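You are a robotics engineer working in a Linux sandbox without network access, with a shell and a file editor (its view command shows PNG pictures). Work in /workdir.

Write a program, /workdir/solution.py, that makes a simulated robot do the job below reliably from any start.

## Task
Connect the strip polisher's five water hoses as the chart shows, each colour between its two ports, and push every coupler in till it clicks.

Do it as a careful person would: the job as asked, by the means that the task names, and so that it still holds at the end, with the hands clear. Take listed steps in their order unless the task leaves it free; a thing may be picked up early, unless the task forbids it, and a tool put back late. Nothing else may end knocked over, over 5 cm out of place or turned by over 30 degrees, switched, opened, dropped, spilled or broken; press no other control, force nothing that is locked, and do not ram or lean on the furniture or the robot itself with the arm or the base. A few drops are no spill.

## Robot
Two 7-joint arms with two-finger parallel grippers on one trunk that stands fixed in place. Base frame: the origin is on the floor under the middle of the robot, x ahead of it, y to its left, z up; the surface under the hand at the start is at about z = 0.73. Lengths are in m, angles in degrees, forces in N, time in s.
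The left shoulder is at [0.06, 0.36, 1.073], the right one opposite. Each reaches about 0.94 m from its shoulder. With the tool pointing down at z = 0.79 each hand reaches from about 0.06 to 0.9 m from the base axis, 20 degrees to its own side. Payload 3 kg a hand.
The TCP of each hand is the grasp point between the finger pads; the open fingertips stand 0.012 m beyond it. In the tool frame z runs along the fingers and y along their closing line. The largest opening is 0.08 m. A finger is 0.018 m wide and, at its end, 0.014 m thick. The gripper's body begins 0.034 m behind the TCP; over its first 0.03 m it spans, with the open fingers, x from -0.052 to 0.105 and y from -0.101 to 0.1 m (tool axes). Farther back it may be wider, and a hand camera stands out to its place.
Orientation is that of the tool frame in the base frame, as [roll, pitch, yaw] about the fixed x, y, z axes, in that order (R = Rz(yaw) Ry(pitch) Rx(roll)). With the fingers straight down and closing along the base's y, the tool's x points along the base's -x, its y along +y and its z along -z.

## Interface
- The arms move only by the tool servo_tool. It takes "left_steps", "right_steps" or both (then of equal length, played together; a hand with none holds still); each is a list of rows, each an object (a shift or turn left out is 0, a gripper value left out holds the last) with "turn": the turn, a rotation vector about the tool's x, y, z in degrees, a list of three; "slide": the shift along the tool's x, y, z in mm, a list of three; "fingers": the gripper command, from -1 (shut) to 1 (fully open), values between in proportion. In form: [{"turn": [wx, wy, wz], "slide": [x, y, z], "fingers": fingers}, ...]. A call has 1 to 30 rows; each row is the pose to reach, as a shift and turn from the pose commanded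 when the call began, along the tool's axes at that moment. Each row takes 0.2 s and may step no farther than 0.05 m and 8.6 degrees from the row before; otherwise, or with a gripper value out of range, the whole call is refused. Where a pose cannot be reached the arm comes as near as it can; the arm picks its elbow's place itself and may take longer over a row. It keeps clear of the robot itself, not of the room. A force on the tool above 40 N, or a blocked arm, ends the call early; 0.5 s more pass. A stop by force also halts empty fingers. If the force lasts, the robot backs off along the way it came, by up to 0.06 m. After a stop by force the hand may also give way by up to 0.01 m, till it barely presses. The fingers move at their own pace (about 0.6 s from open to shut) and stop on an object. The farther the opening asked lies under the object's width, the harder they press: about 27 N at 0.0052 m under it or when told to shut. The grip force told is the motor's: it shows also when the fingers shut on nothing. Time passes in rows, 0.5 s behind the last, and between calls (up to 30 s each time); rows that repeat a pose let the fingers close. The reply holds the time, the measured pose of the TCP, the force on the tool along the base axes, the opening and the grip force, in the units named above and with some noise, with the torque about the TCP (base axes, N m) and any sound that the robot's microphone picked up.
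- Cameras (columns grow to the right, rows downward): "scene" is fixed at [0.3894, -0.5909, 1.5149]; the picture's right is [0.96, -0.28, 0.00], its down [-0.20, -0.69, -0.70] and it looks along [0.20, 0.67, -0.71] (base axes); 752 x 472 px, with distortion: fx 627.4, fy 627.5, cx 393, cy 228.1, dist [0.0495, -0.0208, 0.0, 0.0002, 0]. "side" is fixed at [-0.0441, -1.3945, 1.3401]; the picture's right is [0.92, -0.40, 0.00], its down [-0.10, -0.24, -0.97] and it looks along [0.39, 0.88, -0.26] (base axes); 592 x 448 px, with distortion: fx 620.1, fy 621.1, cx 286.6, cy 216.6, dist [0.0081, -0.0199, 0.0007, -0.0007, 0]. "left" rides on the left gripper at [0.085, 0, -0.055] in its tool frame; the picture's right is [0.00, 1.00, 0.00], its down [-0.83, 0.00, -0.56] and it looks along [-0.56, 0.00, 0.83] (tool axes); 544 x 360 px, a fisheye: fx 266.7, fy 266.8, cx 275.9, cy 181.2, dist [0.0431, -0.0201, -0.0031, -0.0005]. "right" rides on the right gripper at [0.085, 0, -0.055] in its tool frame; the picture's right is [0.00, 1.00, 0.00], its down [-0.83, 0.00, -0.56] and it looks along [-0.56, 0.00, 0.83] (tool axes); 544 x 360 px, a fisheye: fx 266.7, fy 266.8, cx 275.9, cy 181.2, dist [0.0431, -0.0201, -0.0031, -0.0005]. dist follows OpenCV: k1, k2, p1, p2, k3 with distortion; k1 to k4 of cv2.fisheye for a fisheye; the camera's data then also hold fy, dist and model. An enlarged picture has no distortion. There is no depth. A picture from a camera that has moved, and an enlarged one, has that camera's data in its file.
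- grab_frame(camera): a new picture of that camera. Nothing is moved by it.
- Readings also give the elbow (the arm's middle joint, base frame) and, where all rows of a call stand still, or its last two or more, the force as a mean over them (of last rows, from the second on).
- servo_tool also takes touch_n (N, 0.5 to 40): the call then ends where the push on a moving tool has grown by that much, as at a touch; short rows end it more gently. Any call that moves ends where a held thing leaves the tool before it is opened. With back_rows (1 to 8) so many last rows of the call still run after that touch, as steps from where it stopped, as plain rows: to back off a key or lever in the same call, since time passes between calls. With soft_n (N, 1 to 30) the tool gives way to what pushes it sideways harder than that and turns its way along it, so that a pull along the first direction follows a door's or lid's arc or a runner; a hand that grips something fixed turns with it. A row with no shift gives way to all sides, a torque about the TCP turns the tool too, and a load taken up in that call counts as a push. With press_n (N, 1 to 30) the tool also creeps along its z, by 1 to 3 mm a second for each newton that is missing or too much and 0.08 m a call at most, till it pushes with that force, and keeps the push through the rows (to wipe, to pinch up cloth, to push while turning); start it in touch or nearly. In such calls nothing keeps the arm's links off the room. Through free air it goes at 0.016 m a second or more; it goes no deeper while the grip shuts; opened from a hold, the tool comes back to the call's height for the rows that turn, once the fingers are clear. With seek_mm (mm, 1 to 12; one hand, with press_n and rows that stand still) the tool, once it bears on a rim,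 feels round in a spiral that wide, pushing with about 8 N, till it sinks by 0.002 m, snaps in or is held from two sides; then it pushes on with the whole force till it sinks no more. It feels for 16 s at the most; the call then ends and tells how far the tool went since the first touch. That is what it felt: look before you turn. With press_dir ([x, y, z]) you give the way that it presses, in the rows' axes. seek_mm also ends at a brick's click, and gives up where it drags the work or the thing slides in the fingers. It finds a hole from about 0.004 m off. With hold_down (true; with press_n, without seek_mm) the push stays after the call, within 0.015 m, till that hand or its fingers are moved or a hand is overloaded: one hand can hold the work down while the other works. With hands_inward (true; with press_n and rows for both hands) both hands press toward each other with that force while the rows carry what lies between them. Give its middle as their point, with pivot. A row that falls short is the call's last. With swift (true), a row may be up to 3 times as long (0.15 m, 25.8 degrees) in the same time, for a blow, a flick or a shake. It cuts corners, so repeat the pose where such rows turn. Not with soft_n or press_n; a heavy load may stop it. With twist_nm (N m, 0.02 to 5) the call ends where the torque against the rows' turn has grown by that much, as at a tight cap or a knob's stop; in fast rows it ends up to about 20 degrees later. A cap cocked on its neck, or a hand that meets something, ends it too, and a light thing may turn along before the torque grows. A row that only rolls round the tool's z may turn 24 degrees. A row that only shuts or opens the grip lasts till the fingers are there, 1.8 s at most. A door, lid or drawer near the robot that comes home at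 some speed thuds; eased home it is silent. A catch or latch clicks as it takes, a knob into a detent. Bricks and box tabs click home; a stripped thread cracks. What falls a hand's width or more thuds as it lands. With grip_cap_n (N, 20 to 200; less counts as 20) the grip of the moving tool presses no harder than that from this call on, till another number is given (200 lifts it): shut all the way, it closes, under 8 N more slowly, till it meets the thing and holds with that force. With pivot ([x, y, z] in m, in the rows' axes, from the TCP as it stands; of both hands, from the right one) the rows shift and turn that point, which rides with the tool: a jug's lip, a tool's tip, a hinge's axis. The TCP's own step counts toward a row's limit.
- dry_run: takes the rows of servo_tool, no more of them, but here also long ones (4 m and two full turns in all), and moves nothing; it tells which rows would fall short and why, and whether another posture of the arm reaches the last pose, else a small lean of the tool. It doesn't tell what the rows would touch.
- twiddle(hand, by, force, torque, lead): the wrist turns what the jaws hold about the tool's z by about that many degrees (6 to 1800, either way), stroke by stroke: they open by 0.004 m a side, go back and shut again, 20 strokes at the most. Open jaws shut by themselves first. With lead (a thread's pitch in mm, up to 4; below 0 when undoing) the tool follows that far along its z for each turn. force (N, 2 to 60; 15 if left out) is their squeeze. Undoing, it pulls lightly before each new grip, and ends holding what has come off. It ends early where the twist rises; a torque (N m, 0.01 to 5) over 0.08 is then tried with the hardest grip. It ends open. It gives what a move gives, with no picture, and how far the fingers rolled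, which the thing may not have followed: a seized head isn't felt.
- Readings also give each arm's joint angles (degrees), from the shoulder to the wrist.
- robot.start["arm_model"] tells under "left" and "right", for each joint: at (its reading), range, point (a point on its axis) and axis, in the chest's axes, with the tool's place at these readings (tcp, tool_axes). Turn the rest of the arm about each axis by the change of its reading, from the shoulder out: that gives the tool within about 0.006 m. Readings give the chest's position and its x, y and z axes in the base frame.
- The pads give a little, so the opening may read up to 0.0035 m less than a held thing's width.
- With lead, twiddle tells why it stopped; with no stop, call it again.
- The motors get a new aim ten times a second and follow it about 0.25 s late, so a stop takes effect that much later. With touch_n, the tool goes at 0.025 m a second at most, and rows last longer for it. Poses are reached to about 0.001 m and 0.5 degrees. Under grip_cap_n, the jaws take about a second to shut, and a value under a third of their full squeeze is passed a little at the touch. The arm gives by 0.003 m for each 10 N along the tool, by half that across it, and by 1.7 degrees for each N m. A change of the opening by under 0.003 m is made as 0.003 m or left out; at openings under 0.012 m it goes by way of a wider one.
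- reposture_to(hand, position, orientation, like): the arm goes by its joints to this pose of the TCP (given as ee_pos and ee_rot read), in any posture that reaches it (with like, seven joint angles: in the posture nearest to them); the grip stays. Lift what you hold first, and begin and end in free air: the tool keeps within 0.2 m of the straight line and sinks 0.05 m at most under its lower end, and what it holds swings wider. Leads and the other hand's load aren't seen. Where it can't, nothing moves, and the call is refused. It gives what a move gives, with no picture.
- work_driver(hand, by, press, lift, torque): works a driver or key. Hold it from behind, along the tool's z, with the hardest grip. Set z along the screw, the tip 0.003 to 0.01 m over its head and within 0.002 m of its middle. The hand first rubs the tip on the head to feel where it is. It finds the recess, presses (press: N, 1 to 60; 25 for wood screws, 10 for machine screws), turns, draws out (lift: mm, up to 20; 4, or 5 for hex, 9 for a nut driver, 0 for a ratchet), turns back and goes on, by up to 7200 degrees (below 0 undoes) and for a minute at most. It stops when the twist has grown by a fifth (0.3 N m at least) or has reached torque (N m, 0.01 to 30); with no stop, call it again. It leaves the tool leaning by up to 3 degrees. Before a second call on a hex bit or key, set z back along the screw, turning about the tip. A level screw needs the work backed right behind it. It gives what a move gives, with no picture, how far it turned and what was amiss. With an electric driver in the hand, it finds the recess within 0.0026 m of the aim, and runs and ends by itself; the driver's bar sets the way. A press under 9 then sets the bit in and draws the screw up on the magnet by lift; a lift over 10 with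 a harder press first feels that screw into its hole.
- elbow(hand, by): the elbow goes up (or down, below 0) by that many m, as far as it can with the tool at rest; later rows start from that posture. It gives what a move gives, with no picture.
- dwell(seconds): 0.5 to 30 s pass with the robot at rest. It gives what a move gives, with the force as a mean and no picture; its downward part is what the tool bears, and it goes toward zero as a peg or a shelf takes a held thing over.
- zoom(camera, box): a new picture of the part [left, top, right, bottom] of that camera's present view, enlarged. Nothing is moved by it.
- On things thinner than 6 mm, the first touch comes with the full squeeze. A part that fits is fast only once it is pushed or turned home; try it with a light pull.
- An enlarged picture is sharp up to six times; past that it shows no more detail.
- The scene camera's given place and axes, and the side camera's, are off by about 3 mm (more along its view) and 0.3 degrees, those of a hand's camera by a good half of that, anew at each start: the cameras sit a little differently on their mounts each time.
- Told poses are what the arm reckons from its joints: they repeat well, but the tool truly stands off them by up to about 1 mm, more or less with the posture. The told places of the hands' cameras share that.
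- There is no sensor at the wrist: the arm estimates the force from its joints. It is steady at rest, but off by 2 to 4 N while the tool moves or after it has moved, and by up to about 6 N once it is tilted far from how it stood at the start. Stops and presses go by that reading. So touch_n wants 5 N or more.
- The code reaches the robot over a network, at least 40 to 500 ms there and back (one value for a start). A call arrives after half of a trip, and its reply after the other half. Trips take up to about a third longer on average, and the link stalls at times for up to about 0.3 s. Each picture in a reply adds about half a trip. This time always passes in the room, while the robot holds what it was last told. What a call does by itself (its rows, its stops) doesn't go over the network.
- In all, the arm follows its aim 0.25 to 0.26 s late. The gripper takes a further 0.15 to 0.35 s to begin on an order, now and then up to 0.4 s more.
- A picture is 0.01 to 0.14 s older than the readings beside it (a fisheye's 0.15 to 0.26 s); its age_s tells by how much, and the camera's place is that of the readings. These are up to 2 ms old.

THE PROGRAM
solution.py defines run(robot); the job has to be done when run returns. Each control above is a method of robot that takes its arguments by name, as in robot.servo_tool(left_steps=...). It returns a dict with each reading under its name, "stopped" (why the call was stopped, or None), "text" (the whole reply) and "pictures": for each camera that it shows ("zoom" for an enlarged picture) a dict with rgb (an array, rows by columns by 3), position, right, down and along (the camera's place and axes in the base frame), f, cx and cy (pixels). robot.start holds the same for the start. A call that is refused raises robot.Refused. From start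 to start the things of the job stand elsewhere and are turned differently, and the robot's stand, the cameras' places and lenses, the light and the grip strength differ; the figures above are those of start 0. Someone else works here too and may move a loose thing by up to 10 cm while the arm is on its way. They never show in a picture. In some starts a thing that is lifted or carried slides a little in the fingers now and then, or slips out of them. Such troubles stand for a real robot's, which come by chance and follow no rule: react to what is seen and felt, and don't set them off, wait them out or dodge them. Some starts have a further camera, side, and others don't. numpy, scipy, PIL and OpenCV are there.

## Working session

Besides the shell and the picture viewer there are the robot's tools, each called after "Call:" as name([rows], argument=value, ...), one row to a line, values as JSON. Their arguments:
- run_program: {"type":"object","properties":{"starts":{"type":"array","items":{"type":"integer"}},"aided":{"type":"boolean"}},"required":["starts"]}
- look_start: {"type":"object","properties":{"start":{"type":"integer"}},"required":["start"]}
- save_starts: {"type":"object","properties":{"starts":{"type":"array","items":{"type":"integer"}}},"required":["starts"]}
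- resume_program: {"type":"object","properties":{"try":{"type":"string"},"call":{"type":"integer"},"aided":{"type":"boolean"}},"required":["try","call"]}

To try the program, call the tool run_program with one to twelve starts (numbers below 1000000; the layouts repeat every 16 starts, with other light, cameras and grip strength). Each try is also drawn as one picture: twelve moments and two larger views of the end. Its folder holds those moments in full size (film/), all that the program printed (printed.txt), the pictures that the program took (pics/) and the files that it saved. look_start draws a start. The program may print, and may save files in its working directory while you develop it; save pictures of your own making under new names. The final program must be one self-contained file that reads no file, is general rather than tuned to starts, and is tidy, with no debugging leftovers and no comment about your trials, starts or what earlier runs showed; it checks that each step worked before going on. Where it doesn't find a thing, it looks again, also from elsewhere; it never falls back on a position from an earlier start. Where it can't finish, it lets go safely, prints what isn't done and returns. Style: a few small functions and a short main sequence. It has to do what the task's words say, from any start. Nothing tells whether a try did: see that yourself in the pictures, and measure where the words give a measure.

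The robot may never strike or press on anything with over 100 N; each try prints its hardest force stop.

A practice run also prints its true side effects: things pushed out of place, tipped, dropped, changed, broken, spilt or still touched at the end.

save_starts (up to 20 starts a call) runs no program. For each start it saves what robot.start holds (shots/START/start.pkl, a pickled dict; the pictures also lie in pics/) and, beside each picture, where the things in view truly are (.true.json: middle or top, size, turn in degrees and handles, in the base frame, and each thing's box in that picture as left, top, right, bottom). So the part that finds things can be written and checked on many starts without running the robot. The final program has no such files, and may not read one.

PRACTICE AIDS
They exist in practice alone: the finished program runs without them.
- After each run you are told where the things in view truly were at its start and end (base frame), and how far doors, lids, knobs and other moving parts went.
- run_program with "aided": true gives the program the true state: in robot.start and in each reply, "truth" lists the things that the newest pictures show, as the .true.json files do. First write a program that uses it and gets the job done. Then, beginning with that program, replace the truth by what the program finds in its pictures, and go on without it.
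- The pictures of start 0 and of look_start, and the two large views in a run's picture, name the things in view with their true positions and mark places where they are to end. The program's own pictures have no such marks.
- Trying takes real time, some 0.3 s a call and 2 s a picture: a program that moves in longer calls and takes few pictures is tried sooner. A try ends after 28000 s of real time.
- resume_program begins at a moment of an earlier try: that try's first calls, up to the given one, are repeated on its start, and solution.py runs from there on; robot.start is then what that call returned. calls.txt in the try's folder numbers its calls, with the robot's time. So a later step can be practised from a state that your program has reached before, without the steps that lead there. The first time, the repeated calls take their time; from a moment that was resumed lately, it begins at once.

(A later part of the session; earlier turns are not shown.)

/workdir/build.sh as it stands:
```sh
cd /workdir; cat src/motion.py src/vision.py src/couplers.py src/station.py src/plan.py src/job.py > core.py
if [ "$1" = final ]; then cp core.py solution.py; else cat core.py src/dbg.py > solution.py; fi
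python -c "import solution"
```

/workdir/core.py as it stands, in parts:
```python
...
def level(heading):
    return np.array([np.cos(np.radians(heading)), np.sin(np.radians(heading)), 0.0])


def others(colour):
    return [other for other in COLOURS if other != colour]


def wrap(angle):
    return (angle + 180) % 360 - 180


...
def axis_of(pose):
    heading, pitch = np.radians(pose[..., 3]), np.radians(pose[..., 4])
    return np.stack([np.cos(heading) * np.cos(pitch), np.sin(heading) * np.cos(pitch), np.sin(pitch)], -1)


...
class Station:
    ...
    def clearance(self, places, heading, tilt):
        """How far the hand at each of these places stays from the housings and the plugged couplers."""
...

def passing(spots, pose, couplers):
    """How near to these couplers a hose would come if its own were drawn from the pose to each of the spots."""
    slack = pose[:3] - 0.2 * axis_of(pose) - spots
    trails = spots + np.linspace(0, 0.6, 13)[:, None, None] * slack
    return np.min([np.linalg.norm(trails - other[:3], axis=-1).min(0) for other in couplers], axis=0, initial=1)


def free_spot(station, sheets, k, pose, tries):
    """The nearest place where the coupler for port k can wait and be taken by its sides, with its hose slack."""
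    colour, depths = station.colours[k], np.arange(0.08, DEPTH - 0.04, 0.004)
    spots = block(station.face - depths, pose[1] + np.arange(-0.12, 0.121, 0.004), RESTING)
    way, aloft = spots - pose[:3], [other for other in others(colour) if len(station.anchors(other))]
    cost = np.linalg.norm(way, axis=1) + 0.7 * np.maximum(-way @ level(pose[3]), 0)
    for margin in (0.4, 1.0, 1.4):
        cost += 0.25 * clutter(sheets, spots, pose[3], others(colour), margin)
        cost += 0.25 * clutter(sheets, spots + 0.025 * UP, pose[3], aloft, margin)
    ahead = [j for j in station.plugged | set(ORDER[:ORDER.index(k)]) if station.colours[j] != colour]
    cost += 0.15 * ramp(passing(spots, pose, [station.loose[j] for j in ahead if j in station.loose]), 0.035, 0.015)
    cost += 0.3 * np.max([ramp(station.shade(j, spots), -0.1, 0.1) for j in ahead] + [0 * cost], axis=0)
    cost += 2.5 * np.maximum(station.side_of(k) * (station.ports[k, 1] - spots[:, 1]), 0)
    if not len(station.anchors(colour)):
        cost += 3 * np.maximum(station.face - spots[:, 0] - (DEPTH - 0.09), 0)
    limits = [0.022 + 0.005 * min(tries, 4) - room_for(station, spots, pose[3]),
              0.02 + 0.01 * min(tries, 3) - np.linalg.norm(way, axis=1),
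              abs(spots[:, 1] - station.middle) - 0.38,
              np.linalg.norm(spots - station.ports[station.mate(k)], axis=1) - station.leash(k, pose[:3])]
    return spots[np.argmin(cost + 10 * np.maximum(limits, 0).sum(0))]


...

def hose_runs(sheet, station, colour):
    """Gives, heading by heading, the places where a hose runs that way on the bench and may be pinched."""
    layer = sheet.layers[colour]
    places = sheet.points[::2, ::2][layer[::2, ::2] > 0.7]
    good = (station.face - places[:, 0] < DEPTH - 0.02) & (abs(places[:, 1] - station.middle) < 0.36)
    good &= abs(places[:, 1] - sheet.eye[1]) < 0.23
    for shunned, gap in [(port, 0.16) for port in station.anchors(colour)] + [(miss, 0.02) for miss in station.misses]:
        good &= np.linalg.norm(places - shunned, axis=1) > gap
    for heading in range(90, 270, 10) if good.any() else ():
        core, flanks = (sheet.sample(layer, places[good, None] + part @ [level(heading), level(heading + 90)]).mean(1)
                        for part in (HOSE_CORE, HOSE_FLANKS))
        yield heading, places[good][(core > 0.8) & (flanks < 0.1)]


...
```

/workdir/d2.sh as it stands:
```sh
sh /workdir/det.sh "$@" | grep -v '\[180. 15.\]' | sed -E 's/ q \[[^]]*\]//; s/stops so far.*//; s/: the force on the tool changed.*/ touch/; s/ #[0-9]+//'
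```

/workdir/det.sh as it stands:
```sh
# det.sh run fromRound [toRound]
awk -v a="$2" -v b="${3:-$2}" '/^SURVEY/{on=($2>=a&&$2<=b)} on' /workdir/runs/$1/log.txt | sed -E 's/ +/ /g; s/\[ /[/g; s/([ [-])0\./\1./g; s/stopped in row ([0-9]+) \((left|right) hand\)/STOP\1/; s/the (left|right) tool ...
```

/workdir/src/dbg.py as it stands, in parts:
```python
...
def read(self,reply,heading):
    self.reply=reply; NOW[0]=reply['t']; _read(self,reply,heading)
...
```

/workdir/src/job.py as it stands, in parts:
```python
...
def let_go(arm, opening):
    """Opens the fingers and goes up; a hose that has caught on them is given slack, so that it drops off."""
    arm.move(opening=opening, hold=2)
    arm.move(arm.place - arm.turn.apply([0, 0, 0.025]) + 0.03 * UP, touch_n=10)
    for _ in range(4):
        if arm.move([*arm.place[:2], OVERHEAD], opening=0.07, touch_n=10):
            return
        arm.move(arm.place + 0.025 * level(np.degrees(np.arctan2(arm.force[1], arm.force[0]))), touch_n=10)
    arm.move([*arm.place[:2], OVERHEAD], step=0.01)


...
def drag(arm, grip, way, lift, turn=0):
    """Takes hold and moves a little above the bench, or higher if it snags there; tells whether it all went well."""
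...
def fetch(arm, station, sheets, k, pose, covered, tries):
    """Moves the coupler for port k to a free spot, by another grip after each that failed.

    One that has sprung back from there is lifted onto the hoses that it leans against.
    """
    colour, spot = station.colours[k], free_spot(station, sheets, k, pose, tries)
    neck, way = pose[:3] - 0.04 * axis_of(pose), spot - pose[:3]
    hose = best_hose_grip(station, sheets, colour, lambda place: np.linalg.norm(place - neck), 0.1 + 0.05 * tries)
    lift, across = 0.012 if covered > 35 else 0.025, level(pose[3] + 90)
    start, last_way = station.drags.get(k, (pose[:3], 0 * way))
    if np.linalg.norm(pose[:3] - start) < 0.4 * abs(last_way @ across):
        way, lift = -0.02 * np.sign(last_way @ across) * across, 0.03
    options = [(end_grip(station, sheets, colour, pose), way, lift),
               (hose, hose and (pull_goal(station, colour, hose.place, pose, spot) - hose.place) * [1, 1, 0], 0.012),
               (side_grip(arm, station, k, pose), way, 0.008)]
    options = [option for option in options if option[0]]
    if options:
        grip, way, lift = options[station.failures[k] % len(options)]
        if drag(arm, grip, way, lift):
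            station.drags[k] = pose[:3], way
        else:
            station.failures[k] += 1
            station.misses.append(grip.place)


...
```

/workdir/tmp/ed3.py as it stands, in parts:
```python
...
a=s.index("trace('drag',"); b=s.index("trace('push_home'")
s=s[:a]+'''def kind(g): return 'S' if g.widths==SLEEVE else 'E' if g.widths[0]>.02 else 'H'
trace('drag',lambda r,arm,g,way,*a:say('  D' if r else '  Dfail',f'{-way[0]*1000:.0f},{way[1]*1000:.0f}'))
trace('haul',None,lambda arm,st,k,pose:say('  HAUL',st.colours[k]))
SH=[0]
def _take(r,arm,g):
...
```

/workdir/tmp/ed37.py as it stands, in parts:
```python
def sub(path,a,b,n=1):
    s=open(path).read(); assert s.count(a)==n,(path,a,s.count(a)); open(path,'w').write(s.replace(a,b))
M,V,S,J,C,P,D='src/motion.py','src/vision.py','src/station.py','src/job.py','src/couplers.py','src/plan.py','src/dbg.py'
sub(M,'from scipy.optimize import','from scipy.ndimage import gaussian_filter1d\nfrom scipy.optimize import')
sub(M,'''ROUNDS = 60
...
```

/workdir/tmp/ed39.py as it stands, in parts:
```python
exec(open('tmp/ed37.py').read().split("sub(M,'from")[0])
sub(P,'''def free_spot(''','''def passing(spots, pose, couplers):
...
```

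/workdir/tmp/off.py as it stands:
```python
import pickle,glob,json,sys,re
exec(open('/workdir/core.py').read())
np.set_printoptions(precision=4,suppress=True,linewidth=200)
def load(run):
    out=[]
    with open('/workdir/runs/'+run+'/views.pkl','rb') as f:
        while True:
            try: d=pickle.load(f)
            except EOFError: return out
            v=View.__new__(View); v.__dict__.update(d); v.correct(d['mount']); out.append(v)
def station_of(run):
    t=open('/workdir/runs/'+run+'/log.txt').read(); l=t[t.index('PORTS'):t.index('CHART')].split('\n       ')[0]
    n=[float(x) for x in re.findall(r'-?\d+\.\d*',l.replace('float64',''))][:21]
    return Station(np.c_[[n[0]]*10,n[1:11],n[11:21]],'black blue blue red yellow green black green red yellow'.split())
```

View /workdir/tmp/a.png

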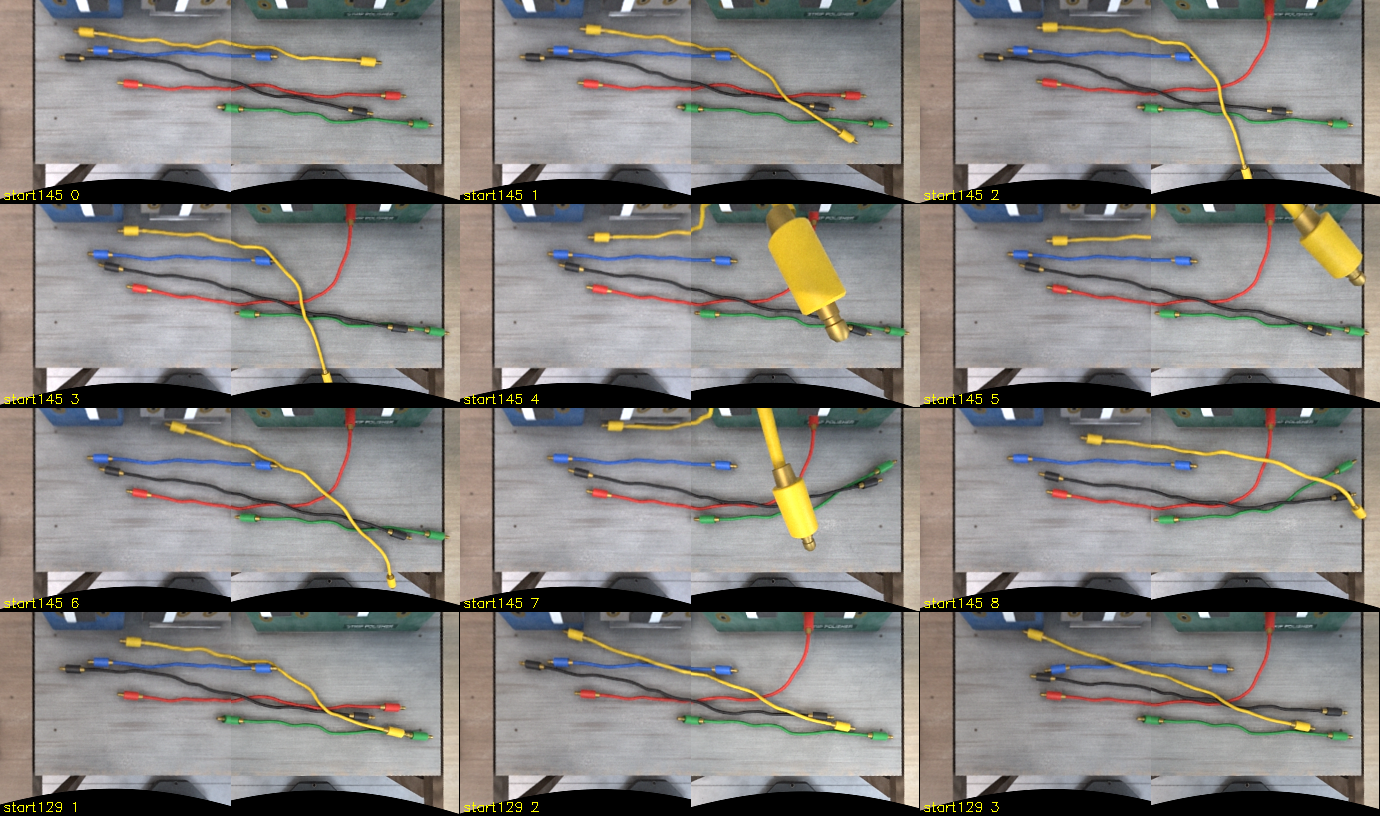

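```bash
cd /workdir && sh d2.sh 040_start145 3 3 150 | tail -22; python - <<'E'
exec(open('/workdir/tmp/off.py').read())
V=[v for v in load('040_start145') if v.tag=='survey']
ims=[V[i].data['rgb'] for i in (8,9,14,15)]
cv2.imwrite('/workdir/tmp/a.png',np.vstack([np.hstack(ims[:2]),np.hstack(ims[2:])])[...,::-1])
E
ls runs/040_start145/film | head -20
```

```text
SURVEY 3 t208.7 plugged [8] 3red(d0.131 y0.319 z0.738 h80 p0) 4yel(d0.019 y0.336 z0.738 h90 p0) 9yel(d0.301 y-.039 z0.738 h200 p0) 5gre(d0.179 y0.
 r 218.4 [.412 .004 .91 ] [180. 10.] err [.1 .5 .9] -.3 .3 F [-.1 .8 1.7] w .0238 
 r 220.7 [.443 -.081 .91 ] [180. 10.] err [-.2 .2 -.4] .2 -.2 F [.4 1.2 -1.5] w .0238 
 I r yellow (d0.306 y-.038 z0.729 h195 p-15) r159 
 r 223.7 [.459 -.029 .91 ] [190. .] err [.3 .8 .9] -.1 .2 F [-.8 1.4 .1] w .0238 
 r 225.4 [.459 -.029 .792] [190. .] err [.6 -.9 -.8] -.0 .1 F [.1 1.4 1.1] w .0238 
 r 226.6 [.459 -.029 .764] [190. .] err [.1 -.3 .8] -.2 -.2 F [-.2 .8 1.3] w .0238 
 r 230.0 [.459 -.029 .739] [190. -.] err [-. .4 3.2] .1 .0 F [. .6 .5] w .0238 touch_n STOP13: the force on the tool cha
 r 230.9 [.459 -.028 .743] [190. -.] err [. . .2] -.1 .0 F [.4 1.5 1. ] w .0238 
 r 232.8 [.459 -.028 .744] [190. -.] err [. -.1 . ] .0 .0 F [.4 1.5 1. ] w .005 
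 H(d0.269 y-.029 z0.738 h190 p0)
 r 234.4 [.476 -.043 .756] [190. -.] err [-.6 .1 -.1] .0 .0 F [-.5 .3 .6] w .005 touch_n 
 r 241.6 [.598 -.148 .756] [190. -.] err [.9 .4 .8] -.1 -.1 F [-2.1 1.3 .5] w .005 touch_n 
 r 243.2 [.599 -.148 .742] [190. -.] err [.4 .2 1. ] .0 .1 F [-1.2 .8 5.3] w .005 touch_n 
 r 244.0 [.599 -.148 .744] [190. -.] err [.2 . -1. ] .0 .0 F [-.5 1.3 4.1] w .005 
 r 245.7 [.6 -.148 .743] [190. -.] err [-.4 -.1 . ] .5 -.0 F [-.6 1.8 3.6] w .0241 
 r 248.7 [.599 -.148 .798] [190. -.] err [-.6 -.3 -.9] .0 .0 F [-1.1 1.9 -.7] w .0241 touch_n 
 r 253.8 [.598 -.148 .91 ] [190. -.] err [.1 .2 .3] -.0 -.0 F [-1. .7 . ] w .07 touch_n 
 D -139,-120
 r 255.1 [.558 -.148 .93 ] [190. -.] err [-.4 .4 .3] -.0 -.1 F [.6 .8 1.9] w .07 
00_0s.png
01_38s.png
02_82s.png
03_130s.png
04_188s.png
05_294s.png
06_473s.png
07_657s.png
08_909s.png
09_1064s.png
10_1244s.png
11_1426s.png
```

View /workdir/tmp/a.png

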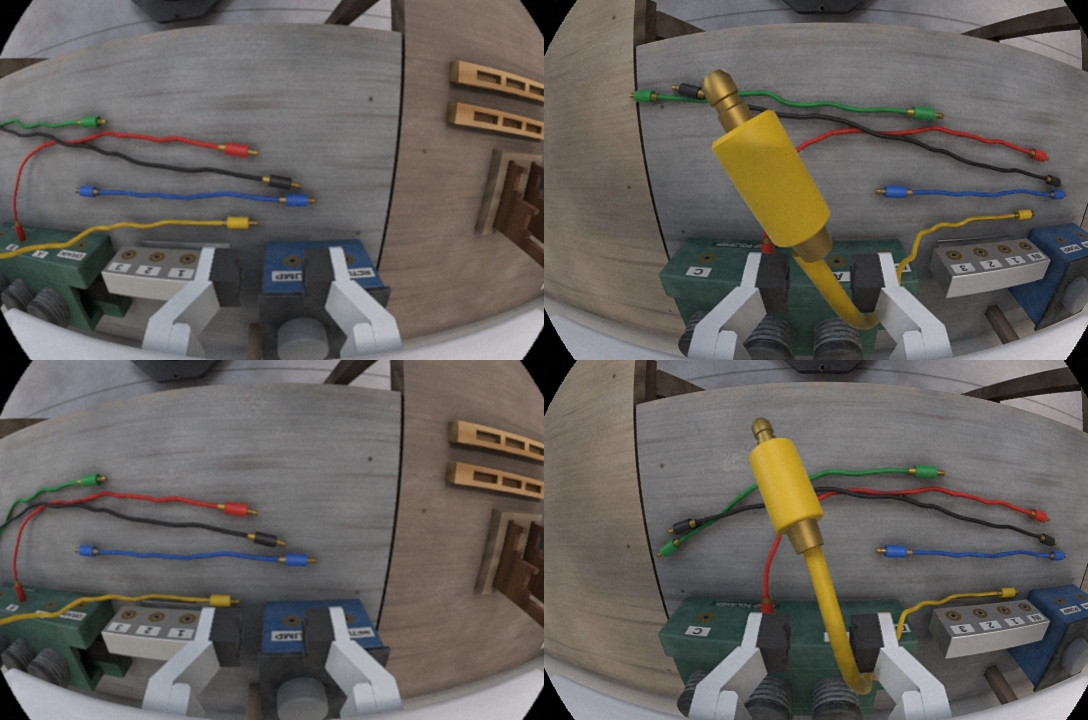

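```bash
cd /workdir && cat > tmp/ed40.py <<'E'
exec(open('tmp/ed37.py').read().split("sub(M,'from")[0])
s=open(P).read(); a=s.index('def passing'); b=s.index('def free_spot')
s=s[:a]+'''def passing(spots, pose, couplers):
    """How near a hose, drawn from its coupler's pose to each of the spots, would come to these other hose ends."""
    trails = spots + np.linspace(0, 0.6, 13)[:, None, None] * (pose[:3] - 0.2 * axis_of(pose) - spots)
    places = [other[:3] - back * axis_of(other) for other in couplers for back in np.arange(0, 0.13, 0.025)]
    return np.min([np.linalg.norm(trails - place, axis=-1).min(0) for place in places], axis=0, initial=1)


'''+s[b:]
open(P,'w').write(s)
sub(P,'''def hose_runs(''','''def pull_turn(station, grip, pose, way):
    """The turn that keeps a pinch in line with its hose, as far as there is room; a bent hose hooks on a finger."""
    ahead = level(grip.heading) * np.sign(level(grip.heading) @ (pose[:3] - grip.place))
    turn = np.clip(wrap(heading_of(0.2 * ahead + way) - heading_of(ahead)), -70, 70)
    return next((share * turn for share in (1, 0.7, 0.4)
                 if station.clearance(grip.place + way, grip.heading + share * turn, grip.tilt) > 0.01), 0)


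def hose_runs(''')
sub(M,'''def others(''','''def heading_of(way):
    return np.degrees(np.arctan2(way[1], way[0]))


def others(''')
sub(J,'''level(np.degrees(np.arctan2(arm.force[1], arm.force[0])))''','''level(heading_of(arm.force))''')
sub(J,'''        if drag(arm, grip, way, lift):
            station.drags''','''        if drag(arm, grip, way, lift, pull_turn(station, grip, pose, way) if grip is hose else 0):
            station.drags''')
E
python tmp/ed40.py; sh build.sh; python tmp/spots.py $(ls runs | grep -E '^040_') 039_start113 039_start114 039_start119 039_start127 038_start101; grep "^SURVEY 3 " runs/040_start145/log.txt | cut -c1-60;  grep -c "^  H(" runs/0{33,38,39,40}_*/log.txt | grep -v ':0'
```

```text
start129 0 yellow d85 y-116 (64) | d152 y-188 (9) -> d132 y-224 (33)
start129 2 black d165 y-102 (10) | d204 y-178 (4) -> d136 y-218 (29)
start129 8 yellow d93 y280 (7) | d144 y248 (28) -> d148 y240 (36)
start130 0 black d109 y-110 (36) | d156 y-206 (6) -> d128 y-218 (17)
start130 7 yellow d28 y285 (26) | d144 y249 (16) -> d204 y241 (8)
start130 9 yellow d156 y281 (2) | d144 y245 (4) -> d248 y241 (5)
start133 0 blue d25 y121 (98) | d152 y141 (33) -> d152 y145 (37)
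start133 5 yellow d106 y394 (9) | d144 y350 (2) -> d232 y350 (4)
start134 0 yellow d62 y-127 (46) | d124 y-167 (23) -> d120 y-211 (32)
start135 0 yellow d72 y-107 (58) | d128 y-175 (5) -> d212 y-139 (14)
start135 5 black d183 y337 (13) | d184 y453 (17) -> d180 y457 (18)
start137 5 yellow d57 y283 (3) | d112 y247 (20) -> d128 y251 (27)
start139 1 blue d59 y-33 (44) | d136 y47 (13) -> d180 y35 (35)
start140 0 black d34 y-34 (23) | d192 y-142 (23) -> d204 y-122 (35)
start140 5 black d182 y372 (5) | d180 y492 (3) -> d116 y492 (26)
start143 0 black d164 y-14 (7) | d208 y-22 (32) -> d216 y-26 (38)
start143 1 yellow d37 y-103 (35) | d124 y-115 (6) -> d196 y-179 (35)
start145 0 yellow d85 y-116 (64) | d152 y-188 (10) -> d132 y-228 (34)
start145 2 black d180 y-99 (13) | d204 y-175 (2) -> d156 y-207 (36)
start145 7 black d111 y-196 (2) | d140 y-216 (11) -> d184 y-212 (35)
start149 0 blue d25 y121 (97) | d152 y141 (32) -> d152 y145 (36)
start113 0 yellow d86 y-117 (64) | d152 y-189 (10) -> d132 y-225 (34)
start113 2 black d182 y-100 (14) | d204 y-176 (4) -> d160 y-204 (35)
start113 16 black d183 y-102 (14) | d204 y-106 (6) -> d156 y-206 (36)
start113 17 black d163 y-105 (24) | d204 y-173 (3) -> d160 y-205 (36)
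start113 19 black d138 y380 (4) | d164 y456 (20) -> d188 y488 (35)
start114 0 black d109 y-111 (36) | d156 y-207 (6) -> d128 y-219 (17)
start114 12 black d170 y-105 (3) | d200 y-181 (10) -> d232 y-129 (35)
start114 13 black d170 y-105 (5) | d200 y-181 (5) -> d220 y-57 (38)
start114 14 black d170 y-105 (6) | d200 y-181 (6) -> d220 y-61 (36)
start119 3 black d182 y344 (11) | d180 y456 (17) -> d184 y464 (18)
start119 9 black d174 y-103 (20) | d208 y-115 (20) -> d200 y-183 (47)
start127 0 black d164 y-14 (7) | d208 y-26 (32) -> d216 y-26 (35)
start127 1 yellow d39 y-104 (32) | d124 y-116 (7) -> d200 y-160 (30)
start101 9 green d135 y328 (5) | d188 y360 (3) -> d224 y384 (5)
SURVEY 3 #99 t208.7 plugged [8] 3red(d0.131 y0.319 z0.738 h8
runs/033_start82/log.txt:1
runs/033_start89/log.txt:1
runs/033_start92/log.txt:1
runs/038_start101/log.txt:2
runs/038_start105/log.txt:1
runs/038_start108/log.txt:1
runs/039_start113/log.txt:5
runs/039_start121/log.txt:1
runs/039_start123/log.txt:2
runs/039_start124/log.txt:1
runs/040_start137/log.txt:1
runs/040_start140/log.txt:1
runs/040_start145/log.txt:3
```

```bash
cd /workdir && for w in 0.05 0.08; do sed -i -E "s/cost \+= [0-9.]+ \* ramp\(passing/cost += $w * ramp(passing/" src/plan.py; sh build.sh; echo "== $w"; for r in $(ls runs | grep -E '^040_') 039_start113 039_start114 039_start119 039_start127 038_start101; do echo $r; done | xargs -P 6 -n 1 python tmp/spots.py | sort; done
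```

```text
== 0.05
start113 0 yellow d86 y-117 (64) | d152 y-189 (10) -> d132 y-209 (31)
start113 16 black d183 y-102 (14) | d204 y-106 (6) -> d156 y-206 (36)
start113 17 black d163 y-105 (24) | d204 y-173 (3) -> d160 y-205 (36)
start113 19 black d138 y380 (4) | d164 y456 (20) -> d188 y456 (28)
start113 2 black d182 y-100 (14) | d204 y-176 (4) -> d160 y-204 (35)
start114 0 black d109 y-111 (36) | d156 y-207 (6) -> d128 y-219 (17)
start114 12 black d170 y-105 (3) | d200 y-181 (10) -> d212 y-141 (18)
start119 9 black d174 y-103 (20) | d208 y-115 (20) -> d200 y-183 (47)
start127 0 black d164 y-14 (7) | d208 y-26 (32) -> d216 y-26 (35)
start129 0 yellow d85 y-116 (64) | d152 y-188 (9) -> d132 y-208 (30)
start129 2 black d165 y-102 (10) | d204 y-178 (4) -> d136 y-218 (29)
start129 8 yellow d93 y280 (7) | d144 y248 (28) -> d148 y240 (36)
start130 0 black d109 y-110 (36) | d156 y-206 (6) -> d128 y-218 (17)
start133 0 blue d25 y121 (98) | d152 y141 (33) -> d152 y145 (37)
start134 0 yellow d62 y-127 (46) | d124 y-167 (23) -> d124 y-171 (24)
start135 5 black d183 y337 (13) | d184 y453 (17) -> d180 y453 (18)
start137 5 yellow d57 y283 (3) | d112 y247 (20) -> d128 y251 (27)
start139 1 blue d59 y-33 (44) | d136 y47 (13) -> d180 y35 (35)
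start140 0 black d34 y-34 (23) | d192 y-142 (23) -> d200 y-130 (30)
start140 5 black d182 y372 (5) | d180 y492 (3) -> d116 y492 (26)
start143 0 black d164 y-14 (7) | d208 y-22 (32) -> d216 y-26 (38)
start145 0 yellow d85 y-116 (64) | d152 y-188 (10) -> d132 y-208 (30)
start145 2 black d180 y-99 (13) | d204 y-175 (2) -> d156 y-207 (36)
start145 7 black d111 y-196 (2) | d140 y-216 (11) -> d184 y-216 (34)
start149 0 blue d25 y121 (97) | d152 y141 (32) -> d152 y145 (36)
== 0.08
start113 0 yellow d86 y-117 (64) | d152 y-189 (10) -> d132 y-209 (31)
start113 16 black d183 y-102 (14) | d204 y-106 (6) -> d156 y-206 (36)
start113 17 black d163 y-105 (24) | d204 y-173 (3) -> d160 y-205 (36)
start113 19 black d138 y380 (4) | d164 y456 (20) -> d192 y456 (29)
start113 2 black d182 y-100 (14) | d204 y-176 (4) -> d160 y-204 (35)
start114 0 black d109 y-111 (36) | d156 y-207 (6) -> d128 y-219 (17)
start114 12 black d170 y-105 (3) | d200 y-181 (10) -> d212 y-141 (18)
start114 13 black d170 y-105 (5) | d200 y-181 (5) -> d212 y-133 (16)
start119 9 black d174 y-103 (20) | d208 y-115 (20) -> d200 y-183 (47)
start127 0 black d164 y-14 (7) | d208 y-26 (32) -> d216 y-26 (35)
start129 0 yellow d85 y-116 (64) | d152 y-188 (9) -> d132 y-208 (30)
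start129 2 black d165 y-102 (10) | d204 y-178 (4) -> d136 y-218 (29)
start129 8 yellow d93 y280 (7) | d144 y248 (28) -> d148 y240 (36)
start130 0 black d109 y-110 (36) | d156 y-206 (6) -> d128 y-218 (17)
start130 9 yellow d156 y281 (2) | d144 y245 (4) -> d248 y241 (5)
start133 0 blue d25 y121 (98) | d152 y141 (33) -> d152 y145 (37)
start134 0 yellow d62 y-127 (46) | d124 y-167 (23) -> d124 y-175 (25)
start135 5 black d183 y337 (13) | d184 y453 (17) -> d180 y453 (18)
start137 5 yellow d57 y283 (3) | d112 y247 (20) -> d128 y251 (27)
start139 1 blue d59 y-33 (44) | d136 y47 (13) -> d180 y35 (35)
start140 0 black d34 y-34 (23) | d192 y-142 (23) -> d204 y-122 (35)
start140 5 black d182 y372 (5) | d180 y492 (3) -> d116 y492 (26)
start143 0 black d164 y-14 (7) | d208 y-22 (32) -> d216 y-26 (38)
start145 0 yellow d85 y-116 (64) | d152 y-188 (10) -> d132 y-208 (30)
start145 2 black d180 y-99 (13) | d204 y-175 (2) -> d156 y-207 (36)
start145 7 black d111 y-196 (2) | d140 y-216 (11) -> d184 y-216 (34)
start149 0 blue d25 y121 (97) | d152 y141 (32) -> d152 y145 (36)
```

```bash
cd /workdir && ls && grep -n "passing" src/*.py && diff -r src old/src_040
```

```text
build.sh
cl.sh
core.py
d2.sh
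det.sh
gr.sh
lg.sh
old
pics
runs
shots
solution.py
src
start0
tmp
src/plan.py:98:def passing(spots, pose, couplers):
src/plan.py:115:    cost += 0.08 * ramp(passing(spots, pose, [station.loose[j] for j in ahead if j in station.loose]), 0.035, 0.015)
diff -r src/job.py old/src_040/job.py
16c16
<         arm.move(arm.place + 0.025 * level(heading_of(arm.force)), touch_n=10)
---
>         arm.move(arm.place + 0.025 * level(np.degrees(np.arctan2(arm.force[1], arm.force[0]))), touch_n=10)
85c85
<         if drag(arm, grip, way, lift, pull_turn(station, grip, pose, way) if grip is hose else 0):
---
>         if drag(arm, grip, way, lift):
diff -r src/motion.py old/src_040/motion.py
32,35d31
< def heading_of(way):
<     return np.degrees(np.arctan2(way[1], way[0]))
< 
< 
diff -r src/plan.py old/src_040/plan.py
99,102c99,102
<     """How near a hose, drawn from its coupler's pose to each of the spots, would come to these other hose ends."""
<     trails = spots + np.linspace(0, 0.6, 13)[:, None, None] * (pose[:3] - 0.2 * axis_of(pose) - spots)
<     places = [other[:3] - back * axis_of(other) for other in couplers for back in np.arange(0, 0.13, 0.025)]
<     return np.min([np.linalg.norm(trails - place, axis=-1).min(0) for place in places], axis=0, initial=1)
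---
>     """How near to these couplers a hose would come if its own were drawn from the pose to each of the spots."""
>     slack = pose[:3] - 0.2 * axis_of(pose) - spots
>     trails = spots + np.linspace(0, 0.6, 13)[:, None, None] * slack
>     return np.min([np.linalg.norm(trails - other[:3], axis=-1).min(0) for other in couplers], axis=0, initial=1)
115c115
<     cost += 0.08 * ramp(passing(spots, pose, [station.loose[j] for j in ahead if j in station.loose]), 0.035, 0.015)
---
>     cost += 0.15 * ramp(passing(spots, pose, [station.loose[j] for j in ahead if j in station.loose]), 0.035, 0.015)
135,142d134
< 
< 
< def pull_turn(station, grip, pose, way):
<     """The turn that keeps a pinch in line with its hose, as far as there is room; a bent hose hooks on a finger."""
<     ahead = level(grip.heading) * np.sign(level(grip.heading) @ (pose[:3] - grip.place))
<     turn = np.clip(wrap(heading_of(0.2 * ahead + way) - heading_of(ahead)), -70, 70)
<     return next((share * turn for share in (1, 0.7, 0.4)
<                  if station.clearance(grip.place + way, grip.heading + share * turn, grip.tilt) > 0.01), 0)
```

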